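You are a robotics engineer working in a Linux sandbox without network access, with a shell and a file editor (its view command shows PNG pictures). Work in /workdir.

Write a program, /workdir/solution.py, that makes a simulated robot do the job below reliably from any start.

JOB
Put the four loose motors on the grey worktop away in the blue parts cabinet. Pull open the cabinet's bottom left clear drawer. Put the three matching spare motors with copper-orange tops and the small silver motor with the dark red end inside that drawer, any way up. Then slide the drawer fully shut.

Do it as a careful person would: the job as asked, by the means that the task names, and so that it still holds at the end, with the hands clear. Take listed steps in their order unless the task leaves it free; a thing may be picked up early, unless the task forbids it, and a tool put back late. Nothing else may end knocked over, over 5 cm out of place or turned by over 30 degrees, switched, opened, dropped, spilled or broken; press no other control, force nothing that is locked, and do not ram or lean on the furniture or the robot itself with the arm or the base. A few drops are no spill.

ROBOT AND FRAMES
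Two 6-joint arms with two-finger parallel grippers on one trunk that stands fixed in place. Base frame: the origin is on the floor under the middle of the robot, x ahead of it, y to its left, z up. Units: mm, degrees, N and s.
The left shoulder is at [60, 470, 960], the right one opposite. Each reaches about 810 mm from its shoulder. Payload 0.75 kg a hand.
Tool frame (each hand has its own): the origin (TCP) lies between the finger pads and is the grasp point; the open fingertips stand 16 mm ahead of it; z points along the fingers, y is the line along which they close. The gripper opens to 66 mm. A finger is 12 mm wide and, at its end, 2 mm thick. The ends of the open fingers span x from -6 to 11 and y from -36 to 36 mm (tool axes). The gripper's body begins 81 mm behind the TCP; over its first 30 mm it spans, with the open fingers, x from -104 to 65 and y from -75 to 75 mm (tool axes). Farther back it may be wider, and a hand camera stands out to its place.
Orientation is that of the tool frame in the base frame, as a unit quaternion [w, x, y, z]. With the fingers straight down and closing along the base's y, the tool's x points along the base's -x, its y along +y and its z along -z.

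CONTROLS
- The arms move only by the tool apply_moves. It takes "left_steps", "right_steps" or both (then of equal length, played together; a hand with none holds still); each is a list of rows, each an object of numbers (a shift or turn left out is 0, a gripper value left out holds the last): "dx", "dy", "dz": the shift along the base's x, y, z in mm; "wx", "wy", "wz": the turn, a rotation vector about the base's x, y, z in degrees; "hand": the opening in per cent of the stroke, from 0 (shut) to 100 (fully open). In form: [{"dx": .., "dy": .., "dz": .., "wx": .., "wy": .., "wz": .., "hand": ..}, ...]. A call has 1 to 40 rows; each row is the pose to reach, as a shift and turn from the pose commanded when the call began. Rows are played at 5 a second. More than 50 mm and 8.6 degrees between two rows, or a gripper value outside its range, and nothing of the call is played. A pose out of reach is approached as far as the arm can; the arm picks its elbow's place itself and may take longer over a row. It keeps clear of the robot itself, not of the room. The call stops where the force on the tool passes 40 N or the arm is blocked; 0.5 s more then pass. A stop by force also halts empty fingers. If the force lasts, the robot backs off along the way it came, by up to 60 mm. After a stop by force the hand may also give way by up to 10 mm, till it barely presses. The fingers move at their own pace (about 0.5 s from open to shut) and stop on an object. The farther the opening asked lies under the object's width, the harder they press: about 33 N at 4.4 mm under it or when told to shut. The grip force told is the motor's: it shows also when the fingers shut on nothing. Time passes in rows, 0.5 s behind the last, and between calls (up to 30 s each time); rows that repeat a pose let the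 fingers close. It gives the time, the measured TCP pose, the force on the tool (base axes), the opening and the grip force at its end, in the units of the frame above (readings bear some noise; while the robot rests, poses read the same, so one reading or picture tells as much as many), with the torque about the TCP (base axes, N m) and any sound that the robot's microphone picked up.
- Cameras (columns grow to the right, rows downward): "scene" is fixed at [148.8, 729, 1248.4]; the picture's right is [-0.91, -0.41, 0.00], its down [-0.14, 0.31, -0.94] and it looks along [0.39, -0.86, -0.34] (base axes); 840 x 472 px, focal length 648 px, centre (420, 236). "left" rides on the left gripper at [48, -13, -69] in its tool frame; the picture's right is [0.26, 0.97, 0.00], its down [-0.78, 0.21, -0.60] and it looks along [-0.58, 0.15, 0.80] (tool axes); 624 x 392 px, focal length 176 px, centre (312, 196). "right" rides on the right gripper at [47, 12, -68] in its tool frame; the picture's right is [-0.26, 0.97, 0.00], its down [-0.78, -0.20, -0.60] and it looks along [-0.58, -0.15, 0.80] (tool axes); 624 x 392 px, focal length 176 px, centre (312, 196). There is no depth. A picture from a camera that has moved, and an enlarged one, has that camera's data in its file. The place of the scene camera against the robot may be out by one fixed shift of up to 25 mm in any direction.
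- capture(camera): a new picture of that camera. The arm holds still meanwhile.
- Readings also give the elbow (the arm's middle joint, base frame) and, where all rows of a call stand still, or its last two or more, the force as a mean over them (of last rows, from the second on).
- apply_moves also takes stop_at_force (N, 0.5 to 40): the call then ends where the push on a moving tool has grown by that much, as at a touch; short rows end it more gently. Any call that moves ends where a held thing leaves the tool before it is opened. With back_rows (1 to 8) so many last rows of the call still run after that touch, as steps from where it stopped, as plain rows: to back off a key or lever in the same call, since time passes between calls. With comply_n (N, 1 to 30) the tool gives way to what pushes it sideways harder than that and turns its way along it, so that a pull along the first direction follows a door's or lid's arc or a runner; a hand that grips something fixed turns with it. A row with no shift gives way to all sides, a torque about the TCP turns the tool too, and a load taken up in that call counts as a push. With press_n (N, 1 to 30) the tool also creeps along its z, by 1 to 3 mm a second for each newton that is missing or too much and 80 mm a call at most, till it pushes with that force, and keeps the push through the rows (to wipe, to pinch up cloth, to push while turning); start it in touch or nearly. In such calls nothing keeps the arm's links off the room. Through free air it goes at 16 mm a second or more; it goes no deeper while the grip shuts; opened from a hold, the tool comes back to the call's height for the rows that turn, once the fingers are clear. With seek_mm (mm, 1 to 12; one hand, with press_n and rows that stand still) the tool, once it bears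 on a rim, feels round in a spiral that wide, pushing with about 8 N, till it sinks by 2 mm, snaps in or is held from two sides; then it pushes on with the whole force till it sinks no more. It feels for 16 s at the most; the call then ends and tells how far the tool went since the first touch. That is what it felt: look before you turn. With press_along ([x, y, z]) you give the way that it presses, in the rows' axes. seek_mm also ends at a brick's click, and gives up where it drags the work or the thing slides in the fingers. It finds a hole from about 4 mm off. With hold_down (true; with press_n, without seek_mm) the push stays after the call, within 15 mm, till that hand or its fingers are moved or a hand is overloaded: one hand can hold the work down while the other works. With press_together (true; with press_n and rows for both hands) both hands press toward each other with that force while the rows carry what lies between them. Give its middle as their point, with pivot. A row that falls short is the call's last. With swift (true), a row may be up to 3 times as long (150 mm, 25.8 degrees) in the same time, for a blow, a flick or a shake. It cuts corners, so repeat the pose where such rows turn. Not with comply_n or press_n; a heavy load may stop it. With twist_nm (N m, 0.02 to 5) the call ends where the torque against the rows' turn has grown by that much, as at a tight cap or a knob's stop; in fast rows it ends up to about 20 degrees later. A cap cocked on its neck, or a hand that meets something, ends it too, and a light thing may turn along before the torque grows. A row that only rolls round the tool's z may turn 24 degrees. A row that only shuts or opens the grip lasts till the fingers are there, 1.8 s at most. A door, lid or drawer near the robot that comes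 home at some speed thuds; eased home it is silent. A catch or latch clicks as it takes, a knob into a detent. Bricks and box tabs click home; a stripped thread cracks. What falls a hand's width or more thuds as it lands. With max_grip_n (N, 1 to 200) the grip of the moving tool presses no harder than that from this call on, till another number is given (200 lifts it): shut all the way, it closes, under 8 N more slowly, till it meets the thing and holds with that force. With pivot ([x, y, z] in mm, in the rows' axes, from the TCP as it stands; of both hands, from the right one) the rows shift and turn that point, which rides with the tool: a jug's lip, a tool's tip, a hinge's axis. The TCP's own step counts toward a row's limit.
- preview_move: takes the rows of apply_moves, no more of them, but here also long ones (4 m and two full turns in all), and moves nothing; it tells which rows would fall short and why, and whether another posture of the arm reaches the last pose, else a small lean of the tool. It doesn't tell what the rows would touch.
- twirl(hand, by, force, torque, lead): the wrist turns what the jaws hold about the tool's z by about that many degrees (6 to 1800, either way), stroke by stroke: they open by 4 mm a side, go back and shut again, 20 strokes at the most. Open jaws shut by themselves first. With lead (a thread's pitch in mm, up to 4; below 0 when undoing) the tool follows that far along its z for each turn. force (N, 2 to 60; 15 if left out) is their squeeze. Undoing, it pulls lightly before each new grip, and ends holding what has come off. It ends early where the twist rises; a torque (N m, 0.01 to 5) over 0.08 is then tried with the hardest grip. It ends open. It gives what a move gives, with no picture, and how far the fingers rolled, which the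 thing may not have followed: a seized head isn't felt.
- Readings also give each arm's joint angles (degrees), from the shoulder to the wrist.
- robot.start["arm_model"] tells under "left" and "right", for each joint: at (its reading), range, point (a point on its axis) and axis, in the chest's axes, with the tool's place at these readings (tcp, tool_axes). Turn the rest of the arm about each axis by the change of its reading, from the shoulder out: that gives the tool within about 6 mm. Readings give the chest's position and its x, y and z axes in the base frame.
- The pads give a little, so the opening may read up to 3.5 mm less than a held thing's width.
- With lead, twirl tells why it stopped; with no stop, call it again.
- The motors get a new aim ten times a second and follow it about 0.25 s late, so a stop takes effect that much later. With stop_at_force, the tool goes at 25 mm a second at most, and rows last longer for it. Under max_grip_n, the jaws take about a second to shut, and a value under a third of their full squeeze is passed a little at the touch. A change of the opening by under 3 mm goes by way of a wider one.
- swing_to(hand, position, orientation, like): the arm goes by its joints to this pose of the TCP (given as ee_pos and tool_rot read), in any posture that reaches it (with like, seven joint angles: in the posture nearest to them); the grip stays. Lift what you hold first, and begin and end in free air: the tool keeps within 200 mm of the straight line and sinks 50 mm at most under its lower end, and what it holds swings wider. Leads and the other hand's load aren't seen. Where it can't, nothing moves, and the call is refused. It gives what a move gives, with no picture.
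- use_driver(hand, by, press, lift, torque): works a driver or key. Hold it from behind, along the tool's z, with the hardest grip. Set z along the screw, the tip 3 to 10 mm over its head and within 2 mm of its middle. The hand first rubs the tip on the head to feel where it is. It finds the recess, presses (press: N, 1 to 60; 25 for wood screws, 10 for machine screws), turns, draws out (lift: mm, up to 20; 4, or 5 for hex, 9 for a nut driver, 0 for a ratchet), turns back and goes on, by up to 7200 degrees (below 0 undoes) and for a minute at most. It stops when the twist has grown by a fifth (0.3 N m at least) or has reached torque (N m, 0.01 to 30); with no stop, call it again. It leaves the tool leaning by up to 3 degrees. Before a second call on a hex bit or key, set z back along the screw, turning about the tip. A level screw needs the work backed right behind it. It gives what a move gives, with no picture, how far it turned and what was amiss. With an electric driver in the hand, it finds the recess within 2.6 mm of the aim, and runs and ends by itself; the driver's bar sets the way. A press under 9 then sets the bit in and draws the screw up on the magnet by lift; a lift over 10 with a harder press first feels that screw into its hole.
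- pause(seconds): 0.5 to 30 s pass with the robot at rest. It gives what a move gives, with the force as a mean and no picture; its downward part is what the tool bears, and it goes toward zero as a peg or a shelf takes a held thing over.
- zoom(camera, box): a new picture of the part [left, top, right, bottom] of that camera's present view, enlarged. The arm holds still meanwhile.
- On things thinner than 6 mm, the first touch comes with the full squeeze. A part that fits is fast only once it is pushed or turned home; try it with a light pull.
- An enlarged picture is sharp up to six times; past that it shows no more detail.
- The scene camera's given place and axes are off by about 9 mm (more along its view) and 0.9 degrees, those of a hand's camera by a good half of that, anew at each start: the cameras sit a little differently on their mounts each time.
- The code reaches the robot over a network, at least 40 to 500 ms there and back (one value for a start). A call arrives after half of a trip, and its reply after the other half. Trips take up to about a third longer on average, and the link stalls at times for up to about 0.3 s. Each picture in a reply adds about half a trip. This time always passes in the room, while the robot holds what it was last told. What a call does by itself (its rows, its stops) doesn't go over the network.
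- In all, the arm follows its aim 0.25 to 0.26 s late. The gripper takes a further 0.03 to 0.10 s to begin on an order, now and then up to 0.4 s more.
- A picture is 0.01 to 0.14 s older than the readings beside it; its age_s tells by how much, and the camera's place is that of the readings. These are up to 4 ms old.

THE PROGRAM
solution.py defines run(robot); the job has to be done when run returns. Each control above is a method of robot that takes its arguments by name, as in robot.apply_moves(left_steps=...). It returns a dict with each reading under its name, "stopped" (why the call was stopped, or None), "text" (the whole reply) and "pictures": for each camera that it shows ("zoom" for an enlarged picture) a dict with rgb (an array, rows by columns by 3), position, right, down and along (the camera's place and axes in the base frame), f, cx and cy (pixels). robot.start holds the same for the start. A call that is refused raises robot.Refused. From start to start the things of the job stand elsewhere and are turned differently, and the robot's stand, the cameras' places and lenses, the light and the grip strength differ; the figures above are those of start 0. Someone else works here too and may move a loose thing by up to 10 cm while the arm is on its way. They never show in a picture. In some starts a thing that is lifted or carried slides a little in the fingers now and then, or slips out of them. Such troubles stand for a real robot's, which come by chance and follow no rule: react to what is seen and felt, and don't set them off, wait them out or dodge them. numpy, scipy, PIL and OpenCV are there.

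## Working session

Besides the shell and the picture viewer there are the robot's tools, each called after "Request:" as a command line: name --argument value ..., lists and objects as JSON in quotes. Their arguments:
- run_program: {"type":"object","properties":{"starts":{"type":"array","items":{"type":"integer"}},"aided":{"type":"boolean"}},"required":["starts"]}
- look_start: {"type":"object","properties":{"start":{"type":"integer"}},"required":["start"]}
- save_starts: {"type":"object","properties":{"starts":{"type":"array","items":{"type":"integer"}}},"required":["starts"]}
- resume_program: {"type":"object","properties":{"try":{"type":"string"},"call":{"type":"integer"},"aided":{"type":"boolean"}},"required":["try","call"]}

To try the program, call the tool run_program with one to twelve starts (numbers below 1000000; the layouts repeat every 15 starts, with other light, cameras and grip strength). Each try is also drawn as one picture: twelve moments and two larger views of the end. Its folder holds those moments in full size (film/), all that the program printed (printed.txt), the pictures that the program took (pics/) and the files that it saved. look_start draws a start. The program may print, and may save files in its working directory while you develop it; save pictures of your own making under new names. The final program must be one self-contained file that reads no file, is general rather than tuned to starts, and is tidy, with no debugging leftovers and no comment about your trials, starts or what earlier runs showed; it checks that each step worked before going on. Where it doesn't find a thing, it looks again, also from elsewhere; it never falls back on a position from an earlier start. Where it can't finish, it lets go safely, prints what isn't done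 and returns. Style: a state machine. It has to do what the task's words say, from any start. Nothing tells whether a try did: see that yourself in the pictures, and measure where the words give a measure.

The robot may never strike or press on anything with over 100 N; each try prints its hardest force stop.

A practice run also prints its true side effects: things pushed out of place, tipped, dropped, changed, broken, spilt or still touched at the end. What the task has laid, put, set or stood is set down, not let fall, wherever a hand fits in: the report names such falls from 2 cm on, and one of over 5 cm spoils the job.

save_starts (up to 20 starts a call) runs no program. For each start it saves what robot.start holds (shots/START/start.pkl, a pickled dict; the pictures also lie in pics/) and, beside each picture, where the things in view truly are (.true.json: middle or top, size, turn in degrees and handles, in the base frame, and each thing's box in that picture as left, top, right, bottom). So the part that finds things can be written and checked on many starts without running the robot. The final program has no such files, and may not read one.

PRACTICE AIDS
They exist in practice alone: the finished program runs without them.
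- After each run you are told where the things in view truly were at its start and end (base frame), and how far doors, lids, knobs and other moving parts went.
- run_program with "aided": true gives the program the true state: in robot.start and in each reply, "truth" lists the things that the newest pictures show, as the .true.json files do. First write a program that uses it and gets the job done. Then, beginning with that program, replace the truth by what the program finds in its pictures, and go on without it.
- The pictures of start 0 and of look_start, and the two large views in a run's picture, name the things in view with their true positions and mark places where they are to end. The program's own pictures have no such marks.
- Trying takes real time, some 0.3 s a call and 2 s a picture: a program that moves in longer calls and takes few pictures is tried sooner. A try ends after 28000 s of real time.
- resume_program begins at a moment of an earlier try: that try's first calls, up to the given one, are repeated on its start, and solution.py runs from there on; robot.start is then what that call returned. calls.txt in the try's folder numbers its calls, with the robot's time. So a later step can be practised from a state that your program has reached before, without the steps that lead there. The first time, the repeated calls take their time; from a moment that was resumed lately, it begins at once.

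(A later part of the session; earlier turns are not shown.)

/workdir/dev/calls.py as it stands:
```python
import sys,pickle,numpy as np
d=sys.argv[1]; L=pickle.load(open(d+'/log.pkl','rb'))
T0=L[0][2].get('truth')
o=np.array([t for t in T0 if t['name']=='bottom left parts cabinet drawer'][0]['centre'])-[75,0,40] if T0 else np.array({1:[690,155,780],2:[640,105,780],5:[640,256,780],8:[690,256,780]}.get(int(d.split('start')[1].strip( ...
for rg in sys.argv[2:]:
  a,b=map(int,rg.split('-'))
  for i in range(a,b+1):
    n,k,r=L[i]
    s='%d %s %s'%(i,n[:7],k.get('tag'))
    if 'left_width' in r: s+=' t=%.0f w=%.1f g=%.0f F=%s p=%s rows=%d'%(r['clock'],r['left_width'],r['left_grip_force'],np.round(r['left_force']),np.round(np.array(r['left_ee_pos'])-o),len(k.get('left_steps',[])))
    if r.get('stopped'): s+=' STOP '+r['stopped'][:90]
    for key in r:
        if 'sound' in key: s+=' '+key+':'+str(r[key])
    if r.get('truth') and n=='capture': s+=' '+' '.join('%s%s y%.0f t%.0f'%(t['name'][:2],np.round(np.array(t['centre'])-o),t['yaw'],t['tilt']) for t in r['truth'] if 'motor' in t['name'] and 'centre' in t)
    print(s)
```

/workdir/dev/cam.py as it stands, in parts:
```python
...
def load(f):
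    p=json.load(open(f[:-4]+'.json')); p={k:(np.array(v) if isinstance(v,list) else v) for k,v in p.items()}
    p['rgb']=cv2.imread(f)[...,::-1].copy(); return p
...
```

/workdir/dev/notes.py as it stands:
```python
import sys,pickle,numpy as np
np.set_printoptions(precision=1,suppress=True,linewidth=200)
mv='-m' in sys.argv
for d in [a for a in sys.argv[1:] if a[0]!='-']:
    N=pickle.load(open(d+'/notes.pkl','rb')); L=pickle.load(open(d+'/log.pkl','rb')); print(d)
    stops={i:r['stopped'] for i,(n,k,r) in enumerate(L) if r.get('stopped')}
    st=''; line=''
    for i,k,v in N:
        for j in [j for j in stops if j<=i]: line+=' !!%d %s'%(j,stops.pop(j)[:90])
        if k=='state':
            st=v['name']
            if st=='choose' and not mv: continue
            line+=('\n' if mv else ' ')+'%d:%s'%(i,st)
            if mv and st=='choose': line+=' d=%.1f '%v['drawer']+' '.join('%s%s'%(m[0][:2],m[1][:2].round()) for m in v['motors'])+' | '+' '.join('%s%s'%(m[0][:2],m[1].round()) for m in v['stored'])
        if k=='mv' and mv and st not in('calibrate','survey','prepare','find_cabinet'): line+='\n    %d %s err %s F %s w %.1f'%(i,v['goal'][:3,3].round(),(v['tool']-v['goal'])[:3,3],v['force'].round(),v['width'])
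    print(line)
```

Request:
run_program --starts '[24,25,26,27,28,29,30,31]'

```text
start 24: the program ran to its end; ended at 436 s after 227 calls; force stops 0; side effects: none; picture: runs/014_start24/film.png
truly, at the start (base frame, mm): bottom left parts cabinet drawer middle [715.0, 206.0, 820.0], slid to 0.0 (shut 0.0, open 125.0); spare motor middle [364.0, 254.0, 799.0], turned -25.0 degrees; spare motor middle [405.0, 106.0, 799.0], turned 22.0 degrees; spare motor middle [492.0, 199.0, 799.0], turned 177.0 degrees; small brushed motor middle [607.0, 84.0, 792.0], turned 40.0 degrees; pen pot middle [420.0, -120.0, 829.0], turned -90.0 degrees; kitchen scale tare button middle [268.0, 414.0, 769.0], slid to -0.0 (shut 0.0, open 2.0); kitchen scale middle [350.0, 475.0, 759.0], turned -86.0 degrees; pencil middle [550.0, 100.0, 784.0], turned -78.0 degrees; top left parts cabinet drawer middle [715.0, 206.0, 1015.0], slid to 0.0 (shut 0.0, open 125.0); steel parts dish middle [545.0, 500.0, 767.0], turned -90.0 degrees; top third parts cabinet drawer middle [715.0, 12.0, 1015.0], slid to 0.0 (shut 0.0, open 125.0); top right parts cabinet drawer middle [715.0, -85.0, 1015.0], slid to 0.0 (shut 0.0, open 125.0); cell tester middle [400.0, 620.0, 765.0], turned -99.0 degrees
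truly, at the end (base frame, mm): bottom left parts cabinet drawer middle [715.0, 206.0, 820.0], slid to -0.0 (shut 0.0, open 125.0); spare motor middle [714.0, 205.0, 812.0], turned -22.0 degrees; spare motor middle [768.0, 203.0, 812.0], turned 39.0 degrees; spare motor middle [741.0, 204.0, 812.0], turned -171.0 degrees; small brushed motor middle [681.0, 205.0, 803.0], turned -1.0 degrees; pencil middle [550.0, 100.0, 784.0], turned -78.0 degrees; top left parts cabinet drawer middle [715.0, 206.0, 1015.0], slid to 0.0 (shut 0.0, open 125.0); top second parts cabinet drawer middle [715.0, 109.0, 1015.0], slid to 0.0 (shut 0.0, open 125.0); middle left parts cabinet drawer middle [715.0, 206.0, 917.0], slid to 0.0 (shut 0.0, open 125.0); middle second parts cabinet drawer middle [715.0, 109.0, 917.0], slid to 0.0 (shut 0.0, open 125.0); pen pot middle [420.0, -120.0, 829.0], turned -90.0 degrees; top third parts cabinet drawer middle [715.0, 12.0, 1015.0], slid to 0.0 (shut 0.0, open 125.0); middle third parts cabinet drawer middle [715.0, 12.0, 917.0], slid to 0.0 (shut 0.0, open 125.0); small servo middle [697.0, 107.0, 806.0], turned -80.0 degrees; bottom second parts cabinet drawer middle [715.0, 109.0, 820.0], slid to 0.0 (shut 0.0, open 125.0); top drawer middle [511.0, 60.0, 668.0], slid to 0.0 (shut 0.0, open 365.0)
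truly, parts that move: bottom left parts cabinet drawer slides from 0 (shut) to 125 (open) mm: 0 at the start, 0 to 124.8 on the way, -0 at the end; kitchen scale tare button slides from 0 (shut) to 2 (open) mm: -0 at the start, -0 to -0 on the way, -0 at the end; top left parts cabinet drawer slides from 0 (shut) to 125 (open) mm: 0 at the start, 0 to 0 on the way, 0 at the end; top third parts cabinet drawer slides from 0 (shut) to 125 (open) mm: 0 at the start, 0 to 0 on the way, 0 at the end; top right parts cabinet drawer slides from 0 (shut) to 125 (open) mm: 0 at the start, 0 to 0 on the way, 0 at the end; top second parts cabinet drawer slides from 0 (shut) to 125 (open) mm: 0 at the start, 0 to 0 on the way, 0 at the end; middle second parts cabinet drawer slides from 0 (shut) to 125 (open) mm: 0 at the start, 0 to 0 on the way, 0 at the end; middle left parts cabinet drawer slides from 0 (shut) to 125 (open) mm: 0 at the start, 0 to 0 on the way, 0 at the end
Done: four motors in the drawer, the drawer shut.

start 25: the program ran to its end; ended at 455 s after 282 calls; force stops 0; side effects: none; picture: runs/014_start25/film.png
truly, at the start (base frame, mm): bottom left parts cabinet drawer middle [715.0, 205.0, 820.0], slid to 0.0 (shut 0.0, open 125.0); spare motor middle [394.0, 239.0, 799.0], turned -47.0 degrees; spare motor middle [388.0, 119.0, 799.0], turned -60.0 degrees; spare motor middle [467.0, 154.0, 799.0], turned -65.0 degrees; small brushed motor middle [504.0, 97.0, 792.0], turned -90.0 degrees; pen pot middle [420.0, -120.0, 829.0], turned -90.0 degrees; kitchen scale middle [350.0, 475.0, 759.0], turned -86.0 degrees; test button middle [413.0, 593.0, 771.0], slid to -0.0 (shut 0.0, open 3.0); steel parts dish middle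 [545.0, 500.0, 767.0], turned -90.0 degrees; pencil middle [550.0, 72.0, 784.0], turned -78.0 degrees; top left parts cabinet drawer middle [715.0, 205.0, 1015.0], slid to 0.0 (shut 0.0, open 125.0); cell tester middle [400.0, 620.0, 765.0], turned -99.0 degrees; aa battery middle [494.0, 600.0, 757.0], turned -70.0 degrees; aa battery middle [551.0, 601.0, 757.0], turned 38.0 degrees; desk lamp middle [701.0, 470.0, 978.0], turned -115.0 degrees; top right parts cabinet drawer middle [715.0, -86.0, 1015.0], slid to 0.0 (shut 0.0, open 125.0)
truly, at the end (base frame, mm): bottom left parts cabinet drawer middle [715.0, 205.0, 820.0], slid to -0.0 (shut 0.0, open 125.0); spare motor middle [668.0, 205.0, 806.0], turned 89.0 degrees; spare motor middle [742.0, 206.0, 812.0], turned -45.0 degrees; spare motor middle [715.0, 204.0, 812.0], turned -45.0 degrees; small brushed motor middle [768.0, 212.0, 803.0], turned -84.0 degrees; pencil middle [550.0, 72.0, 784.0], turned -78.0 degrees; top left parts cabinet drawer middle [715.0, 205.0, 1015.0], slid to 0.0 (shut 0.0, open 125.0); top second parts cabinet drawer middle [715.0, 108.0, 1015.0], slid to 0.0 (shut 0.0, open 125.0); middle left parts cabinet drawer middle [715.0, 205.0, 917.0], slid to 0.0 (shut 0.0, open 125.0); middle second parts cabinet drawer middle [715.0, 108.0, 917.0], slid to 0.0 (shut 0.0, open 125.0); pen pot middle [420.0, -120.0, 829.0], turned -90.0 degrees; top third parts cabinet drawer middle [715.0, 11.0, 1015.0], slid to 0.0 (shut 0.0, open 125.0); middle third parts cabinet drawer middle [715.0, 11.0, 917.0], slid to 0.0 (shut 0.0, open 125.0); small servo middle [697.0, 106.0, 806.0], turned -80.0 degrees; bottom second parts cabinet drawer middle [715.0, 108.0, 820.0], slid to 0.0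 (shut 0.0, open 125.0); top drawer middle [511.0, 60.0, 668.0], slid to 0.0 (shut 0.0, open 365.0)
truly, parts that move: bottom left parts cabinet drawer slides from 0 (shut) to 125 (open) mm: 0 at the start, 0 to 124.8 on the way, -0 at the end; test button slides from 0 (shut) to 3 (open) mm: -0 at the start, -0 to -0 on the way, -0 at the end; top left parts cabinet drawer slides from 0 (shut) to 125 (open) mm: 0 at the start, 0 to 0 on the way, 0 at the end; top right parts cabinet drawer slides from 0 (shut) to 125 (open) mm: 0 at the start, 0 to 0 on the way, 0 at the end; top second parts cabinet drawer slides from 0 (shut) to 125 (open) mm: 0 at the start, 0 to 0 on the way, 0 at the end; top third parts cabinet drawer slides from 0 (shut) to 125 (open) mm: 0 at the start, 0 to 0 on the way, 0 at the end; middle second parts cabinet drawer slides from 0 (shut) to 125 (open) mm: 0 at the start, 0 to 0 on the way, 0 at the end; middle left parts cabinet drawer slides from 0 (shut) to 125 (open) mm: 0 at the start, 0 to 0 on the way, 0 at the end
Trouble in stow: the motor slipped out of the fingers
Trouble in pick_up: the motor slipped out of the fingers
Done: four motors in the drawer, the drawer shut.

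start 26: the program ran to its end; ended at 334 s after 191 calls; force stops 0; side effects: none; picture: runs/014_start26/film.png
truly, at the start (base frame, mm): bottom left parts cabinet drawer middle [715.0, 205.0, 820.0], slid to 0.0 (shut 0.0, open 125.0); spare motor middle [335.0, 215.0, 799.0], turned -47.0 degrees; bottom left parts cabinet drawer inside top [717.0, 205.0, 792.0], turned -90.0 degrees; spare motor middle [407.0, 87.0, 799.0], turned 122.0 degrees; spare motor middle [482.0, 157.0, 799.0], turned 174.0 degrees; small brushed motor middle [504.0, 113.0, 792.0], turned -90.0 degrees; pen pot middle [420.0, -120.0, 829.0], turned -90.0 degrees; top left parts cabinet drawer middle [715.0, 205.0, 1015.0], slid to 0.0 (shut 0.0, open 125.0); kitchen scale middle [350.0, 475.0, 759.0], turned -86.0 degrees; kitchen scale tare button middle [268.0, 414.0, 769.0], slid to -0.0 (shut 0.0, open 2.0); middle left parts cabinet drawer middle [715.0, 205.0, 917.0], slid to 0.0 (shut 0.0, open 125.0); steel parts dish middle [545.0, 500.0, 767.0], turned -90.0 degrees; top second parts cabinet drawer middle [715.0, 108.0, 1015.0], slid to 0.0 (shut 0.0, open 125.0); test button middle [413.0, 593.0, 771.0], slid to -0.0 (shut 0.0, open 3.0); pencil middle [550.0, 88.0, 784.0], turned -78.0 degrees; sprung minus contact middle [368.0, 599.0, 776.0], slid to -0.0 (shut 0.0, open 5.0)
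truly, at the end (base frame, mm): bottom left parts cabinet drawer middle [715.0, 205.0, 820.0], slid to -0.0 (shut 0.0, open 125.0); spare motor middle [742.0, 205.0, 812.0], turned -43.0 degrees; bottom left parts cabinet drawer inside top [717.0, 205.0, 792.0], turned -90.0 degrees; spare motor middle [769.0, 205.0, 812.0], turned 137.0 degrees; spare motor middle [714.0, 206.0, 812.0], turned 177.0 degrees; small brushed motor middle [674.0, 206.0, 803.0], turned -91.0 degrees; pencil middle [550.0, 88.0, 784.0], turned -78.0 degrees; top left parts cabinet drawer middle [715.0, 205.0, 1015.0], slid to 0.0 (shut 0.0, open 125.0); top second parts cabinet drawer middle [715.0, 108.0, 1015.0], slid to 0.0 (shut 0.0, open 125.0); middle left parts cabinet drawer middle [715.0, 205.0, 917.0], slid to 0.0 (shut 0.0, open 125.0); pen pot middle [420.0, -120.0, 829.0], turned -90.0 degrees; middle second parts cabinet drawer middle [715.0, 108.0, 917.0], slid to 0.0 (shut 0.0, open 125.0); top third parts cabinet drawer middle [715.0, 11.0, 1015.0], slid to 0.0 (shut 0.0, open 125.0); middle third parts cabinet drawer middle [715.0, 11.0, 917.0], slid to 0.0 (shut 0.0, open 125.0); small servo middle [697.0, 106.0, 806.0], turned -80.0 degrees; bottom second parts cabinet drawer middle [715.0, 108.0, 820.0], slid to 0.0 (shut 0.0, open 125.0)
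truly, parts that move: bottom left parts cabinet drawer slides from 0 (shut) to 125 (open) mm: 0 at the start, 0 to 124.8 on the way, -0 at the end; top left parts cabinet drawer slides from 0 (shut) to 125 (open) mm: 0 at the start, 0 to 0 on the way, 0 at the end; kitchen scale tare button slides from 0 (shut) to 2 (open) mm: -0 at the start, -0 to -0 on the way, -0 at the end; middle left parts cabinet drawer slides from 0 (shut) to 125 (open) mm: 0 at the start, 0 to 0 on the way, 0 at the end; top second parts cabinet drawer slides from 0 (shut) to 125 (open) mm: 0 at the start, 0 to 0 on the way, 0 at the end; test button slides from 0 (shut) to 3 (open) mm: -0 at the start, -0 to -0 on the way, -0 at the end; sprung minus contact slides from 0 (shut) to 5 (open) mm: -0 at the start, -0 to -0 on the way, -0 at the end; middle second parts cabinet drawer slides from 0 (shut) to 125 (open) mm: 0 at the start, 0 to 0 on the way, 0 at the end
Done: four motors in the drawer, the drawer shut.

start 27: the program ran to its end; ended at 313 s after 189 calls; force stops 0; side effects: none; picture: runs/014_start27/film.png
truly, at the start (base frame, mm): bottom left parts cabinet drawer middle [715.0, 206.0, 820.0], slid to 0.0 (shut 0.0, open 125.0); spare motor middle [387.0, 60.0, 799.0], turned -79.0 degrees; spare motor middle [423.0, 10.0, 799.0], turned -100.0 degrees; spare motor middle [484.0, 127.0, 799.0], turned 130.0 degrees; small brushed motor middle [504.0, 57.0, 792.0], turned -90.0 degrees; pen pot middle [420.0, -120.0, 829.0], turned -90.0 degrees; top left parts cabinet drawer middle [715.0, 206.0, 1015.0], slid to 0.0 (shut 0.0, open 125.0); kitchen scale tare button middle [268.0, 414.0, 769.0], slid to -0.0 (shut 0.0, open 2.0); kitchen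 scale middle [350.0, 475.0, 759.0], turned -86.0 degrees; middle left parts cabinet drawer middle [715.0, 206.0, 917.0], slid to 0.0 (shut 0.0, open 125.0); top second parts cabinet drawer middle [715.0, 109.0, 1015.0], slid to 0.0 (shut 0.0, open 125.0); middle second parts cabinet drawer middle [715.0, 109.0, 917.0], slid to 0.0 (shut 0.0, open 125.0); pencil middle [550.0, 32.0, 784.0], turned -78.0 degrees; steel parts dish middle [545.0, 500.0, 767.0], turned -90.0 degrees; top third parts cabinet drawer middle [715.0, 12.0, 1015.0], slid to 0.0 (shut 0.0, open 125.0); top right parts cabinet drawer middle [715.0, -85.0, 1015.0], slid to 0.0 (shut 0.0, open 125.0)
truly, at the end (base frame, mm): bottom left parts cabinet drawer middle [715.0, 206.0, 820.0], slid to -0.0 (shut 0.0, open 125.0); spare motor middle [743.0, 207.0, 812.0], turned -42.0 degrees; bottom left parts cabinet drawer inside top [717.0, 206.0, 792.0], turned -90.0 degrees; spare motor middle [716.0, 205.0, 812.0], turned -73.0 degrees; spare motor middle [770.0, 205.0, 812.0], turned 136.0 degrees; small brushed motor middle [676.0, 211.0, 803.0], turned -90.0 degrees; pencil middle [550.0, 32.0, 784.0], turned -78.0 degrees; top left parts cabinet drawer middle [715.0, 206.0, 1015.0], slid to 0.0 (shut 0.0, open 125.0); top second parts cabinet drawer middle [715.0, 109.0, 1015.0], slid to 0.0 (shut 0.0, open 125.0); middle left parts cabinet drawer middle [715.0, 206.0, 917.0], slid to 0.0 (shut 0.0, open 125.0); middle second parts cabinet drawer middle [715.0, 109.0, 917.0], slid to 0.0 (shut 0.0, open 125.0); pen pot middle [420.0, -120.0, 829.0], turned -90.0 degrees; top third parts cabinet drawer middle [715.0, 12.0, 1015.0], slid to 0.0 (shut 0.0, open 125.0); middle third parts cabinet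 drawer middle [715.0, 12.0, 917.0], slid to 0.0 (shut 0.0, open 125.0); small servo middle [697.0, 107.0, 806.0], turned -80.0 degrees; bottom second parts cabinet drawer middle [715.0, 109.0, 820.0], slid to 0.0 (shut 0.0, open 125.0)
truly, parts that move: bottom left parts cabinet drawer slides from 0 (shut) to 125 (open) mm: 0 at the start, 0 to 124.8 on the way, -0 at the end; top left parts cabinet drawer slides from 0 (shut) to 125 (open) mm: 0 at the start, 0 to 0 on the way, 0 at the end; kitchen scale tare button slides from 0 (shut) to 2 (open) mm: -0 at the start, -0 to -0 on the way, -0 at the end; middle left parts cabinet drawer slides from 0 (shut) to 125 (open) mm: 0 at the start, 0 to 0 on the way, 0 at the end; top second parts cabinet drawer slides from 0 (shut) to 125 (open) mm: 0 at the start, 0 to 0 on the way, 0 at the end; middle second parts cabinet drawer slides from 0 (shut) to 125 (open) mm: 0 at the start, 0 to 0 on the way, 0 at the end; top third parts cabinet drawer slides from 0 (shut) to 125 (open) mm: 0 at the start, 0 to 0 on the way, 0 at the end; top right parts cabinet drawer slides from 0 (shut) to 125 (open) mm: 0 at the start, 0 to 0 on the way, 0 at the end
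Done: four motors in the drawer, the drawer shut.

start 28: the program ran to its end; ended at 321 s after 190 calls; force stops 0; side effects: none; picture: runs/014_start28/film.png
truly, at the start (base frame, mm): bottom left parts cabinet drawer middle [715.0, 205.0, 820.0], slid to 0.0 (shut 0.0, open 125.0); spare motor middle [411.0, 242.0, 799.0], turned -49.0 degrees; bottom left parts cabinet drawer inside top [717.0, 205.0, 792.0], turned -90.0 degrees; spare motor middle [369.0, 82.0, 799.0], turned -124.0 degrees; spare motor middle [429.0, 123.0, 799.0], turned -135.0 degrees; small brushed motor middle [504.0, 68.0, 792.0], turned -90.0 degrees; pen pot middle [420.0, -120.0, 829.0], turned -90.0 degrees; pencil middle [550.0, 43.0, 784.0], turned -78.0 degrees; kitchen scale tare button middle [268.0, 414.0, 769.0], slid to -0.0 (shut 0.0, open 2.0); top right parts cabinet drawer middle [715.0, -86.0, 1015.0], slid to 0.0 (shut 0.0, open 125.0); top third parts cabinet drawer middle [715.0, 11.0, 1015.0], slid to 0.0 (shut 0.0, open 125.0)
truly, at the end (base frame, mm): bottom left parts cabinet drawer middle [715.0, 205.0, 820.0], slid to -0.0 (shut 0.0, open 125.0); spare motor middle [676.0, 205.0, 812.0], turned -48.0 degrees; spare motor middle [736.0, 204.0, 812.0], turned -104.0 degrees; spare motor middle [763.0, 206.0, 812.0], turned -113.0 degrees; small brushed motor middle [708.0, 200.0, 803.0], turned -92.0 degrees; pencil middle [550.0, 43.0, 784.0], turned -78.0 degrees; top left parts cabinet drawer middle [715.0, 205.0, 1015.0], slid to 0.0 (shut 0.0, open 125.0); top second parts cabinet drawer middle [715.0, 108.0, 1015.0], slid to 0.0 (shut 0.0, open 125.0); middle left parts cabinet drawer middle [715.0, 205.0, 917.0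], slid to 0.0 (shut 0.0, open 125.0); middle second parts cabinet drawer middle [715.0, 108.0, 917.0], slid to 0.0 (shut 0.0, open 125.0); pen pot middle [420.0, -120.0, 829.0], turned -90.0 degrees; top third parts cabinet drawer middle [715.0, 11.0, 1015.0], slid to 0.0 (shut 0.0, open 125.0); middle third parts cabinet drawer middle [715.0, 11.0, 917.0], slid to 0.0 (shut 0.0, open 125.0); bottom second parts cabinet drawer middle [715.0, 108.0, 820.0], slid to 0.0 (shut 0.0, open 125.0); top drawer middle [511.0, 60.0, 668.0], slid to 0.0 (shut 0.0, open 365.0); kitchen scale middle [350.0, 475.0, 759.0], turned -86.0 degrees
truly, parts that move: bottom left parts cabinet drawer slides from 0 (shut) to 125 (open) mm: 0 at the start, 0 to 124.8 on the way, -0 at the end; kitchen scale tare button slides from 0 (shut) to 2 (open) mm: -0 at the start, -0 to -0 on the way, -0 at the end; top right parts cabinet drawer slides from 0 (shut) to 125 (open) mm: 0 at the start, 0 to 0 on the way, 0 at the end; top third parts cabinet drawer slides from 0 (shut) to 125 (open) mm: 0 at the start, 0 to 0 on the way, 0 at the end; top second parts cabinet drawer slides from 0 (shut) to 125 (open) mm: 0 at the start, 0 to 0 on the way, 0 at the end; top left parts cabinet drawer slides from 0 (shut) to 125 (open) mm: 0 at the start, 0 to 0 on the way, 0 at the end; middle second parts cabinet drawer slides from 0 (shut) to 125 (open) mm: 0 at the start, 0 to 0 on the way, 0 at the end; middle left parts cabinet drawer slides from 0 (shut) to 125 (open) mm: 0 at the start, 0 to 0 on the way, 0 at the end
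Done: four motors in the drawer, the drawer shut.

start 29: the program ran to its end; ended at 446 s after 239 calls; force stops 0; side effects: none; picture: runs/014_start29/film.png
truly, at the start (base frame, mm): bottom left parts cabinet drawer middle [715.0, 206.0, 820.0], slid to 0.0 (shut 0.0, open 125.0); spare motor middle [412.0, 205.0, 799.0], turned 150.0 degrees; bottom left parts cabinet drawer inside top [716.0, 206.0, 792.0], turned -90.0 degrees; spare motor middle [358.0, -5.0, 799.0], turned 83.0 degrees; spare motor middle [575.0, 67.0, 799.0], turned -167.0 degrees; small brushed motor middle [565.0, 1.0, 792.0], turned 17.0 degrees; pen pot middle [420.0, -120.0, 829.0], turned -90.0 degrees; top left parts cabinet drawer middle [715.0, 206.0, 1015.0], slid to 0.0 (shut 0.0, open 125.0); kitchen scale middle [350.0, 475.0, 759.0], turned -86.0 degrees; kitchen scale tare button middle [268.0, 414.0, 769.0], slid to -0.0 (shut 0.0, open 2.0); middle left parts cabinet drawer middle [715.0, 206.0, 917.0], slid to 0.0 (shut 0.0, open 125.0); steel parts dish middle [545.0, 500.0, 767.0], turned -90.0 degrees; top second parts cabinet drawer middle [715.0, 109.0, 1015.0], slid to 0.0 (shut 0.0, open 125.0); pencil middle [496.0, -10.0, 784.0], turned -78.0 degrees; test button middle [413.0, 593.0, 771.0], slid to -0.0 (shut 0.0, open 3.0); middle second parts cabinet drawer middle [715.0, 109.0, 917.0], slid to 0.0 (shut 0.0, open 125.0)
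truly, at the end (base frame, mm): bottom left parts cabinet drawer middle [715.0, 206.0, 820.0], slid to -0.0 (shut 0.0, open 125.0); spare motor middle [726.0, 206.0, 806.0], turned 91.0 degrees; bottom left parts cabinet drawer inside top [717.0, 206.0, 792.0], turned -90.0 degrees; spare motor middle [764.0, 205.0, 812.0], turned 131.0 degrees; spare motor middle [688.0, 206.0, 812.0], turned -171.0 degrees; small brushed motor middle [741.0, 182.0, 803.0], turned 44.0 degrees; pencil middle [496.0, -10.0, 784.0], turned -78.0 degrees; top left parts cabinet drawer middle [715.0, 206.0, 1015.0], slid to 0.0 (shut 0.0, open 125.0); top second parts cabinet drawer middle [715.0, 109.0, 1015.0], slid to 0.0 (shut 0.0, open 125.0); middle left parts cabinet drawer middle [715.0, 206.0, 917.0], slid to 0.0 (shut 0.0, open 125.0); middle second parts cabinet drawer middle [715.0, 109.0, 917.0], slid to 0.0 (shut 0.0, open 125.0); pen pot middle [420.0, -120.0, 829.0], turned -90.0 degrees; top third parts cabinet drawer middle [715.0, 12.0, 1015.0], slid to 0.0 (shut 0.0, open 125.0); kitchen scale tare button middle [268.0, 414.0, 769.0], slid to -0.0 (shut 0.0, open 2.0); middle third parts cabinet drawer middle [715.0, 12.0, 917.0], slid to 0.0 (shut 0.0, open 125.0); small servo middle [697.0, 107.0, 806.0], turned -80.0 degrees
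truly, parts that move: bottom left parts cabinet drawer slides from 0 (shut) to 125 (open) mm: 0 at the start, 0 to 124.8 on the way, -0 at the end; top left parts cabinet drawer slides from 0 (shut) to 125 (open) mm: 0 at the start, 0 to 0 on the way, 0 at the end; kitchen scale tare button slides from 0 (shut) to 2 (open) mm: -0 at the start, -0 to -0 on the way, -0 at the end; middle left parts cabinet drawer slides from 0 (shut) to 125 (open) mm: 0 at the start, 0 to 0 on the way, 0 at the end; top second parts cabinet drawer slides from 0 (shut) to 125 (open) mm: 0 at the start, 0 to 0 on the way, 0 at the end; test button slides from 0 (shut) to 3 (open) mm: -0 at the start, -0 to -0 on the way, -0 at the end; middle second parts cabinet drawer slides from 0 (shut) to 125 (open) mm: 0 at the start, 0 to 0 on the way, 0 at the end; sprung minus contact slides from 0 (shut) to 5 (open) mm: -0 at the start, -0 to -0 on the way, -0 at the end
Trouble in pick_up: the motor slipped out of the fingers
Done: four motors in the drawer, the drawer shut.

start 30: the program ran to its end; ended at 368 s after 203 calls; force stops 0; side effects: none; picture: runs/014_start30/film.png
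truly, at the start (base frame, mm): bottom left parts cabinet drawer middle [715.0, 205.0, 820.0], slid to 0.0 (shut 0.0, open 125.0); spare motor middle [487.0, 187.0, 799.0], turned -65.0 degrees; bottom left parts cabinet drawer inside top [717.0, 205.0, 792.0], turned -90.0 degrees; spare motor middle [472.0, 5.0, 799.0], turned -90.0 degrees; spare motor middle [548.0, 62.0, 799.0], turned 177.0 degrees; small brushed motor middle [564.0, 16.0, 792.0], turned 175.0 degrees; pen pot middle [420.0, -120.0, 829.0], turned -90.0 degrees; kitchen scale tare button middle [268.0, 414.0, 769.0], slid to -0.0 (shut 0.0, open 2.0); kitchen scale middle [350.0, 475.0, 759.0], turned -86.0 degrees; top left parts cabinet drawer middle [715.0, 205.0, 1015.0], slid to 0.0 (shut 0.0, open 125.0); middle left parts cabinet drawer middle [715.0, 205.0, 917.0], slid to 0.0 (shut 0.0, open 125.0); top second parts cabinet drawer middle [715.0, 108.0, 1015.0], slid to 0.0 (shut 0.0, open 125.0); pencil middle [612.0, -10.0, 784.0], turned -78.0 degrees; top third parts cabinet drawer middle [715.0, 11.0, 1015.0], slid to 0.0 (shut 0.0, open 125.0); top right parts cabinet drawer middle [715.0, -86.0, 1015.0], slid to 0.0 (shut 0.0, open 125.0); middle second parts cabinet drawer middle [715.0, 108.0, 917.0], slid to 0.0 (shut 0.0, open 125.0)
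truly, at the end (base frame, mm): bottom left parts cabinet drawer middle [715.0, 205.0, 820.0], slid to -0.0 (shut 0.0, open 125.0); spare motor middle [769.0, 202.0, 812.0], turned -46.0 degrees; bottom left parts cabinet drawer inside top [717.0, 205.0, 792.0], turned -90.0 degrees; spare motor middle [742.0, 205.0, 812.0], turned -71.0 degrees; spare motor middle [714.0, 205.0, 812.0], turned -164.0 degrees; small brushed motor middle [682.0, 206.0, 803.0], turned 179.0 degrees; top left parts cabinet drawer middle [715.0, 205.0, 1015.0], slid to 0.0 (shut 0.0, open 125.0); top second parts cabinet drawer middle [715.0, 108.0, 1015.0], slid to 0.0 (shut 0.0, open 125.0); middle left parts cabinet drawer middle [715.0, 205.0, 917.0], slid to 0.0 (shut 0.0, open 125.0); middle second parts cabinet drawer middle [715.0, 108.0, 917.0], slid to 0.0 (shut 0.0, open 125.0); pen pot middle [420.0, -120.0, 829.0], turned -90.0 degrees; top third parts cabinet drawer middle [715.0, 11.0, 1015.0], slid to 0.0 (shut 0.0, open 125.0); pencil middle [612.0, -10.0, 784.0], turned -78.0 degrees; middle third parts cabinet drawer middle [715.0, 11.0, 917.0], slid to 0.0 (shut 0.0, open 125.0); small servo middle [697.0, 106.0, 806.0], turned -80.0 degrees; bottom second parts cabinet drawer middle [715.0, 108.0, 820.0], slid to 0.0 (shut 0.0, open 125.0)
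truly, parts that move: bottom left parts cabinet drawer slides from 0 (shut) to 125 (open) mm: 0 at the start, 0 to 124.8 on the way, -0 at the end; kitchen scale tare button slides from 0 (shut) to 2 (open) mm: -0 at the start, -0 to -0 on the way, -0 at the end; top left parts cabinet drawer slides from 0 (shut) to 125 (open) mm: 0 at the start, 0 to 0 on the way, 0 at the end; middle left parts cabinet drawer slides from 0 (shut) to 125 (open) mm: 0 at the start, 0 to 0 on the way, 0 at the end; top second parts cabinet drawer slides from 0 (shut) to 125 (open) mm: 0 at the start, 0 to 0 on the way, 0 at the end; top third parts cabinet drawer slides from 0 (shut) to 125 (open) mm: 0 at the start, 0 to 0 on the way, 0 at the end; top right parts cabinet drawer slides from 0 (shut) to 125 (open) mm: 0 at the start, 0 to 0 on the way, 0 at the end; middle second parts cabinet drawer slides from 0 (shut) to 125 (open) mm: 0 at the start, 0 to 0 on the way, 0 at the end
Done: four motors in the drawer, the drawer shut.

start 31: the program ran to its end; ended at 371 s after 220 calls; force stops 6, the hardest at 42 N; side effects: none; picture: runs/014_start31/film.png
truly, at the start (base frame, mm): bottom left parts cabinet drawer middle [765.0, 155.0, 820.0], slid to 0.0 (shut 0.0, open 125.0); spare motor middle [393.0, 158.0, 799.0], turned 116.0 degrees; spare motor middle [414.0, -3.0, 799.0], turned -68.0 degrees; spare motor middle [466.0, 24.0, 799.0], turned 107.0 degrees; small brushed motor middle [501.0, -35.0, 792.0], turned -90.0 degrees; pen pot middle [470.0, -170.0, 829.0], turned -90.0 degrees; kitchen scale tare button middle [318.0, 364.0, 769.0], slid to -0.0 (shut 0.0, open 2.0); pencil middle [548.0, -60.0, 784.0], turned -78.0 degrees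; kitchen scale middle [400.0, 425.0, 759.0], turned -86.0 degrees
truly, at the end (base frame, mm): bottom left parts cabinet drawer middle [765.0, 155.0, 820.0], slid to -0.0 (shut 0.0, open 125.0); spare motor middle [770.0, 156.0, 812.0], turned 134.0 degrees; spare motor middle [824.0, 152.0, 812.0], turned -50.0 degrees; spare motor middle [797.0, 154.0, 812.0], turned 130.0 degrees; small brushed motor middle [719.0, 156.0, 806.0], turned -71.0 degrees; pencil middle [548.0, -60.0, 784.0], turned -78.0 degrees; top left parts cabinet drawer middle [765.0, 155.0, 1015.0], slid to 0.0 (shut 0.0, open 125.0); top second parts cabinet drawer middle [765.0, 58.0, 1015.0], slid to 0.0 (shut 0.0, open 125.0); middle left parts cabinet drawer middle [765.0, 155.0, 917.0], slid to 0.0 (shut 0.0, open 125.0); middle second parts cabinet drawer middle [765.0, 58.0, 917.0], slid to 0.0 (shut 0.0, open 125.0); pen pot middle [470.0, -170.0, 829.0], turned -90.0 degrees; top third parts cabinet drawer middle [765.0, -39.0, 1015.0], slid to 0.0 (shut 0.0, open 125.0); kitchen scale tare button middle [318.0, 364.0, 769.0], slid to -0.0 (shut 0.0, open 2.0); middle third parts cabinet drawer middle [765.0, -39.0, 917.0], slid to 0.0 (shut 0.0, open 125.0); small servo middle [747.0, 56.0, 806.0], turned -80.0 degrees; bottom second parts cabinet drawer middle [765.0, 58.0, 820.0], slid to 0.0 (shut 0.0, open 125.0)
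truly, parts that move: bottom left parts cabinet drawer slides from 0 (shut) to 125 (open) mm: 0 at the start, 0 to 124.8 on the way, -0 at the end; kitchen scale tare button slides from 0 (shut) to 2 (open) mm: -0 at the start, -0 to -0 on the way, -0 at the end; top left parts cabinet drawer slides from 0 (shut) to 125 (open) mm: 0 at the start, 0 to 0 on the way, 0 at the end; top second parts cabinet drawer slides from 0 (shut) to 125 (open) mm: 0 at the start, 0 to 0 on the way, 0 at the end; middle left parts cabinet drawer slides from 0 (shut) to 125 (open) mm: 0 at the start, 0 to 0 on the way, 0 at the end; middle second parts cabinet drawer slides from 0 (shut) to 125 (open) mm: 0 at the start, 0 to 0 on the way, 0 at the end; top third parts cabinet drawer slides from 0 (shut) to 125 (open) mm: 0 at the start, 0 to 0 on the way, 0 at the end; middle third parts cabinet drawer slides from 0 (shut) to 125 (open) mm: 0 at the start, 0 to 0 on the way, 0 at the end
Trouble in stow: the hand was stopped
Done: four motors in the drawer, the drawer shut.
```

```bash
cd /workdir; python3 dev/notes.py runs/014_start31 runs/014_start25 runs/014_start29 runs/014_start24| cut -c1-2200; python3 dev/slips.py runs/014*
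```

```text
runs/014_start31
 0:prepare 5:find_cabinet 9:calibrate 37:survey 50:open_drawer 66:approach 75:pick_up 79:stow !!84 stopped in row 6 (left hand): the force on the tool passed its limit at 40 N (the readings !!86 stopped in row 3 (left hand): the force on the tool passed its limit at 40 N (the readings !!88 stopped in row 5 (left hand): the force on the tool passed its limit at 40 N (the readings 89:recover !!90 stopped in row 3 (left hand): the force on the tool passed its limit at 40 N (the readings !!93 stopped in row 3 (left hand): the force on the tool passed its limit at 42 N (the readings !!95 stopped in row 4 (left hand): the force on the tool passed its limit at 40 N (the readings 102:look_inside 106:survey 119:approach 128:pick_up 130:stow 136:look_inside 140:approach 149:pick_up 153:stow 159:look_inside 163:approach 173:pick_up 175:stow 181:look_inside 185:survey 198:shut_drawer 218:withdraw
runs/014_start25
 0:prepare 5:find_cabinet 9:calibrate 37:survey 50:open_drawer 66:approach 70:survey 83:approach 92:pick_up 94:stow 100:look_inside 104:approach 113:pick_up 117:stow 123:look_inside 127:approach 136:pick_up 138:stow 145:look_inside 149:approach 158:pick_up 162:stow !!163 stopped in row 10 (left hand): the held thing left the tool; the commanded pose is now the 165:recover 172:look_inside 176:survey 189:approach 198:pick_up 201:recover 208:look_inside 212:survey 225:approach 234:pick_up 236:stow 241:look_inside 245:survey 258:shut_drawer 280:withdraw
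runs/014_start29
 0:prepare 5:find_cabinet 9:calibrate 37:survey 49:open_drawer 66:approach 70:survey 83:approach 92:pick_up 95:recover 102:look_inside 106:survey 119:approach 128:pick_up 132:stow 137:look_inside 141:approach 150:pick_up 152:stow 158:look_inside 162:approach 171:pick_up 173:stow 178:look_inside 182:approach 191:pick_up 193:stow 198:look_inside 202:survey 215:shut_drawer 237:withdraw
runs/014_start24
 0:prepare 5:find_cabinet 9:calibrate 37:survey 50:approach 59:pick_up 61:set_down 66:open_drawer 82:approach 91:pick_up 93:stow 98:look_inside 102:approach 106:survey 119:approach 128:pick_up 132:stow 138:look_inside 142:approach 151:pick_up 155:stow 161:look_inside 165:approach 174:pick_up 176:stow 182:look_inside 186:approach 190:survey 203:shut_drawer 225:withdraw
014_start25 163 stow w 25.9->0.1 [-234.   22.   68.] -> [-137.    3.  123.] dt 4.4 stopped in row 10 (l [('sp', array([-198.,   -7.,   14.]), 0)]
014_start25 200 pick_up w 25.7->0.0 [-200.   -3.   23.] -> [-200.   -4.   72.] dt 1.9  [('sp', array([-195.,   24.,   14.]), 0)]
014_start29 94 pick_up w 25.8->0.0 [-235.   -7.   21.] -> [-235.   -7.   69.] dt 2.2  [('sp', array([-213.,   21.,   14.]), 0)]
```

View /workdir/runs/014_start31/film.png

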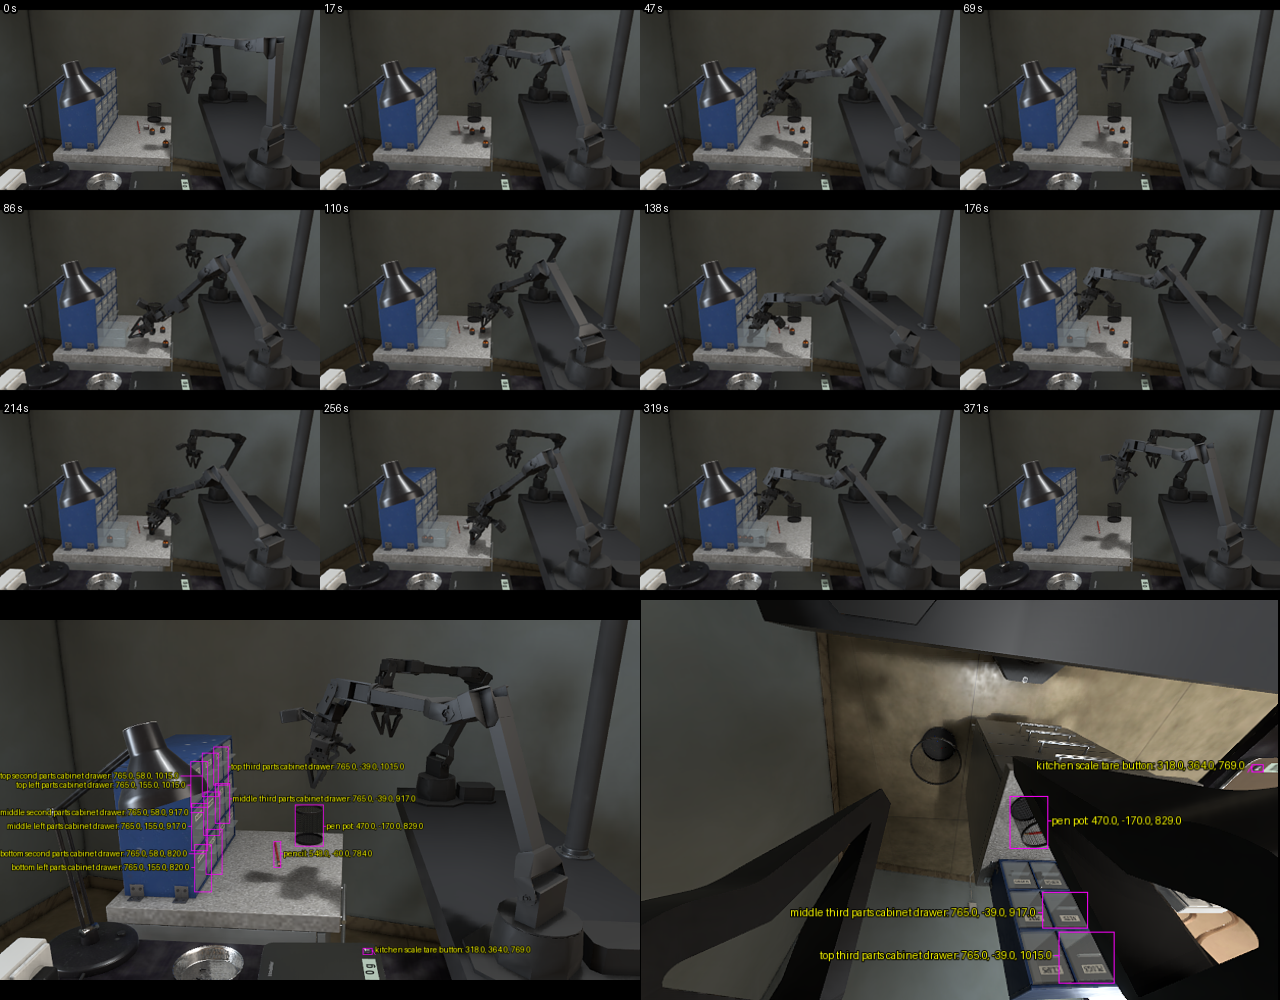

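```bash
cd /workdir; python3 dev/calls.py runs/014_start31 79-101 | cut -c1-150; python3 - <<'EOF'
import pickle,numpy as np
L=pickle.load(open('runs/014_start31/log.pkl','rb'))
for i in range(81,100):
    if 'left_joint angles' in L[i][2]: print(i,L[i][2]['left_joint angles'])
print(L[84][2]['stopped'])
EOF
```

```text
79 apply_m pick_up t=118 w=25.7 g=33 F=[  1.  -1. -10.] p=[-250. -171.   69.] rows=6
80 apply_m stow t=123 w=25.7 g=33 F=[-8.  4.  2.] p=[-73.  -3. 131.] rows=22
81 apply_m stow t=125 w=25.7 g=33 F=[-13.   9.   2.] p=[-64.  -2.  97.] rows=6
82 apply_m stow t=128 w=25.7 g=33 F=[-26.  16.   3.] p=[-50.  -1.  44.] rows=10
83 apply_m stow t=129 w=29.4 g=0 F=[ 8. -5.  4.] p=[-48.  -1.  44.] rows=3
84 apply_m stow t=131 w=29.5 g=0 F=[-27.  18.  -3.] p=[-52.  -1.  45.] rows=19 STOP stopped in row 6 (left hand): the force on the tool passed its lim
85 swing_t stow t=132 w=29.5 g=0 F=[ 23. -15.   2.] p=[-51.  -1.  45.] rows=0
86 apply_m stow t=133 w=29.5 g=0 F=[ 0. -0. -2.] p=[-52.  -2.  46.] rows=22 STOP stopped in row 3 (left hand): the force on the tool passed its limit 
87 swing_t stow t=135 w=29.5 g=0 F=[-20.  13.  -7.] p=[-52.  -2.  46.] rows=0
88 apply_m stow t=136 w=29.5 g=0 F=[-23.  16.  -4.] p=[-54.  -1.  46.] rows=29 STOP stopped in row 5 (left hand): the force on the tool passed its lim
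89 swing_t stow t=138 w=29.5 g=0 F=[ 8. -5. -2.] p=[-54.  -1.  46.] rows=0
90 apply_m recover t=139 w=29.5 g=0 F=[ 2.  0. -2.] p=[-54.  -1.  46.] rows=13 STOP stopped in row 3 (left hand): the force on the tool passed its lim
91 swing_t recover t=140 w=29.5 g=0 F=[-5.  3. -7.] p=[-54.  -1.  46.] rows=0
92 apply_m recover t=146 w=29.4 g=0 F=[ 6. -3. -3.] p=[-54.  -1.  46.] rows=3
93 apply_m recover t=148 w=29.7 g=0 F=[ 23. -15.   3.] p=[-55.  -1.  48.] rows=40 STOP stopped in row 3 (left hand): the force on the tool passed its 
94 swing_t recover t=150 w=29.7 g=0 F=[ 18. -12.   0.] p=[-55.  -2.  48.] rows=0
95 apply_m recover t=151 w=30.0 g=0 F=[ 15. -10.   1.] p=[-62.  -1.  57.] rows=40 STOP stopped in row 4 (left hand): the force on the tool passed its 
96 swing_t recover t=152 w=30.0 g=0 F=[-16.  11.  -3.] p=[-62.  -1.  59.] rows=0
97 apply_m recover t=161 w=65.6 g=0 F=[ 23. -16.  -2.] p=[-119.  -11.  138.] rows=40
98 apply_m recover t=167 w=65.6 g=0 F=[ 17. -15.   0.] p=[-188.   -2.  166.] rows=24
99 capture recover
100 zoom recover
101 zoom recover
81 [33.0, 52.4, 0.0, 45.0, -14.2, 60.6, -142.6]
82 [32.2, 59.7, 0.0, 41.1, -14.3, 57.3, -142.6]
83 [32.1, 59.7, 0.0, 41.1, -14.5, 56.5, -142.6]
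84 [32.3, 58.9, 0.0, 42.4, -14.4, 56.8, -142.6]
85 [32.3, 59.0, 0.0, 42.1, -14.3, 56.8, -142.7]
86 [32.3, 58.6, 0.0, 43.0, -14.4, 56.2, -142.7]
87 [32.3, 58.6, 0.0, 42.9, -14.1, 56.4, -142.9]
88 [32.3, 58.4, 0.0, 43.2, -14.2, 56.4, -142.9]
89 [32.3, 58.4, 0.0, 43.3, -14.1, 56.3, -142.9]
90 [32.3, 58.2, 0.0, 43.7, -14.3, 56.0, -142.7]
91 [32.3, 58.1, 0.0, 43.8, -14.2, 55.9, -142.7]
92 [32.3, 58.1, 0.0, 43.8, -14.3, 55.8, -142.6]
93 [32.4, 58.4, 0.0, 42.7, -14.0, 57.4, -142.8]
94 [32.3, 58.3, 0.0, 42.8, -14.0, 57.3, -142.8]
95 [32.5, 58.4, 0.0, 40.3, -12.6, 62.2, -144.0]
96 [32.5, 58.3, 0.0, 40.0, -12.6, 62.7, -143.9]
97 [36.5, 41.5, 0.0, 56.6, -13.6, 63.4, -46.1]
98 [40.4, 26.7, 0.0, 76.9, -15.4, 58.6, 45.7]
stopped in row 6 (left hand): the force on the tool passed its limit at 40 N (the readings are from after the stop); the commanded pose is now the measured one
```

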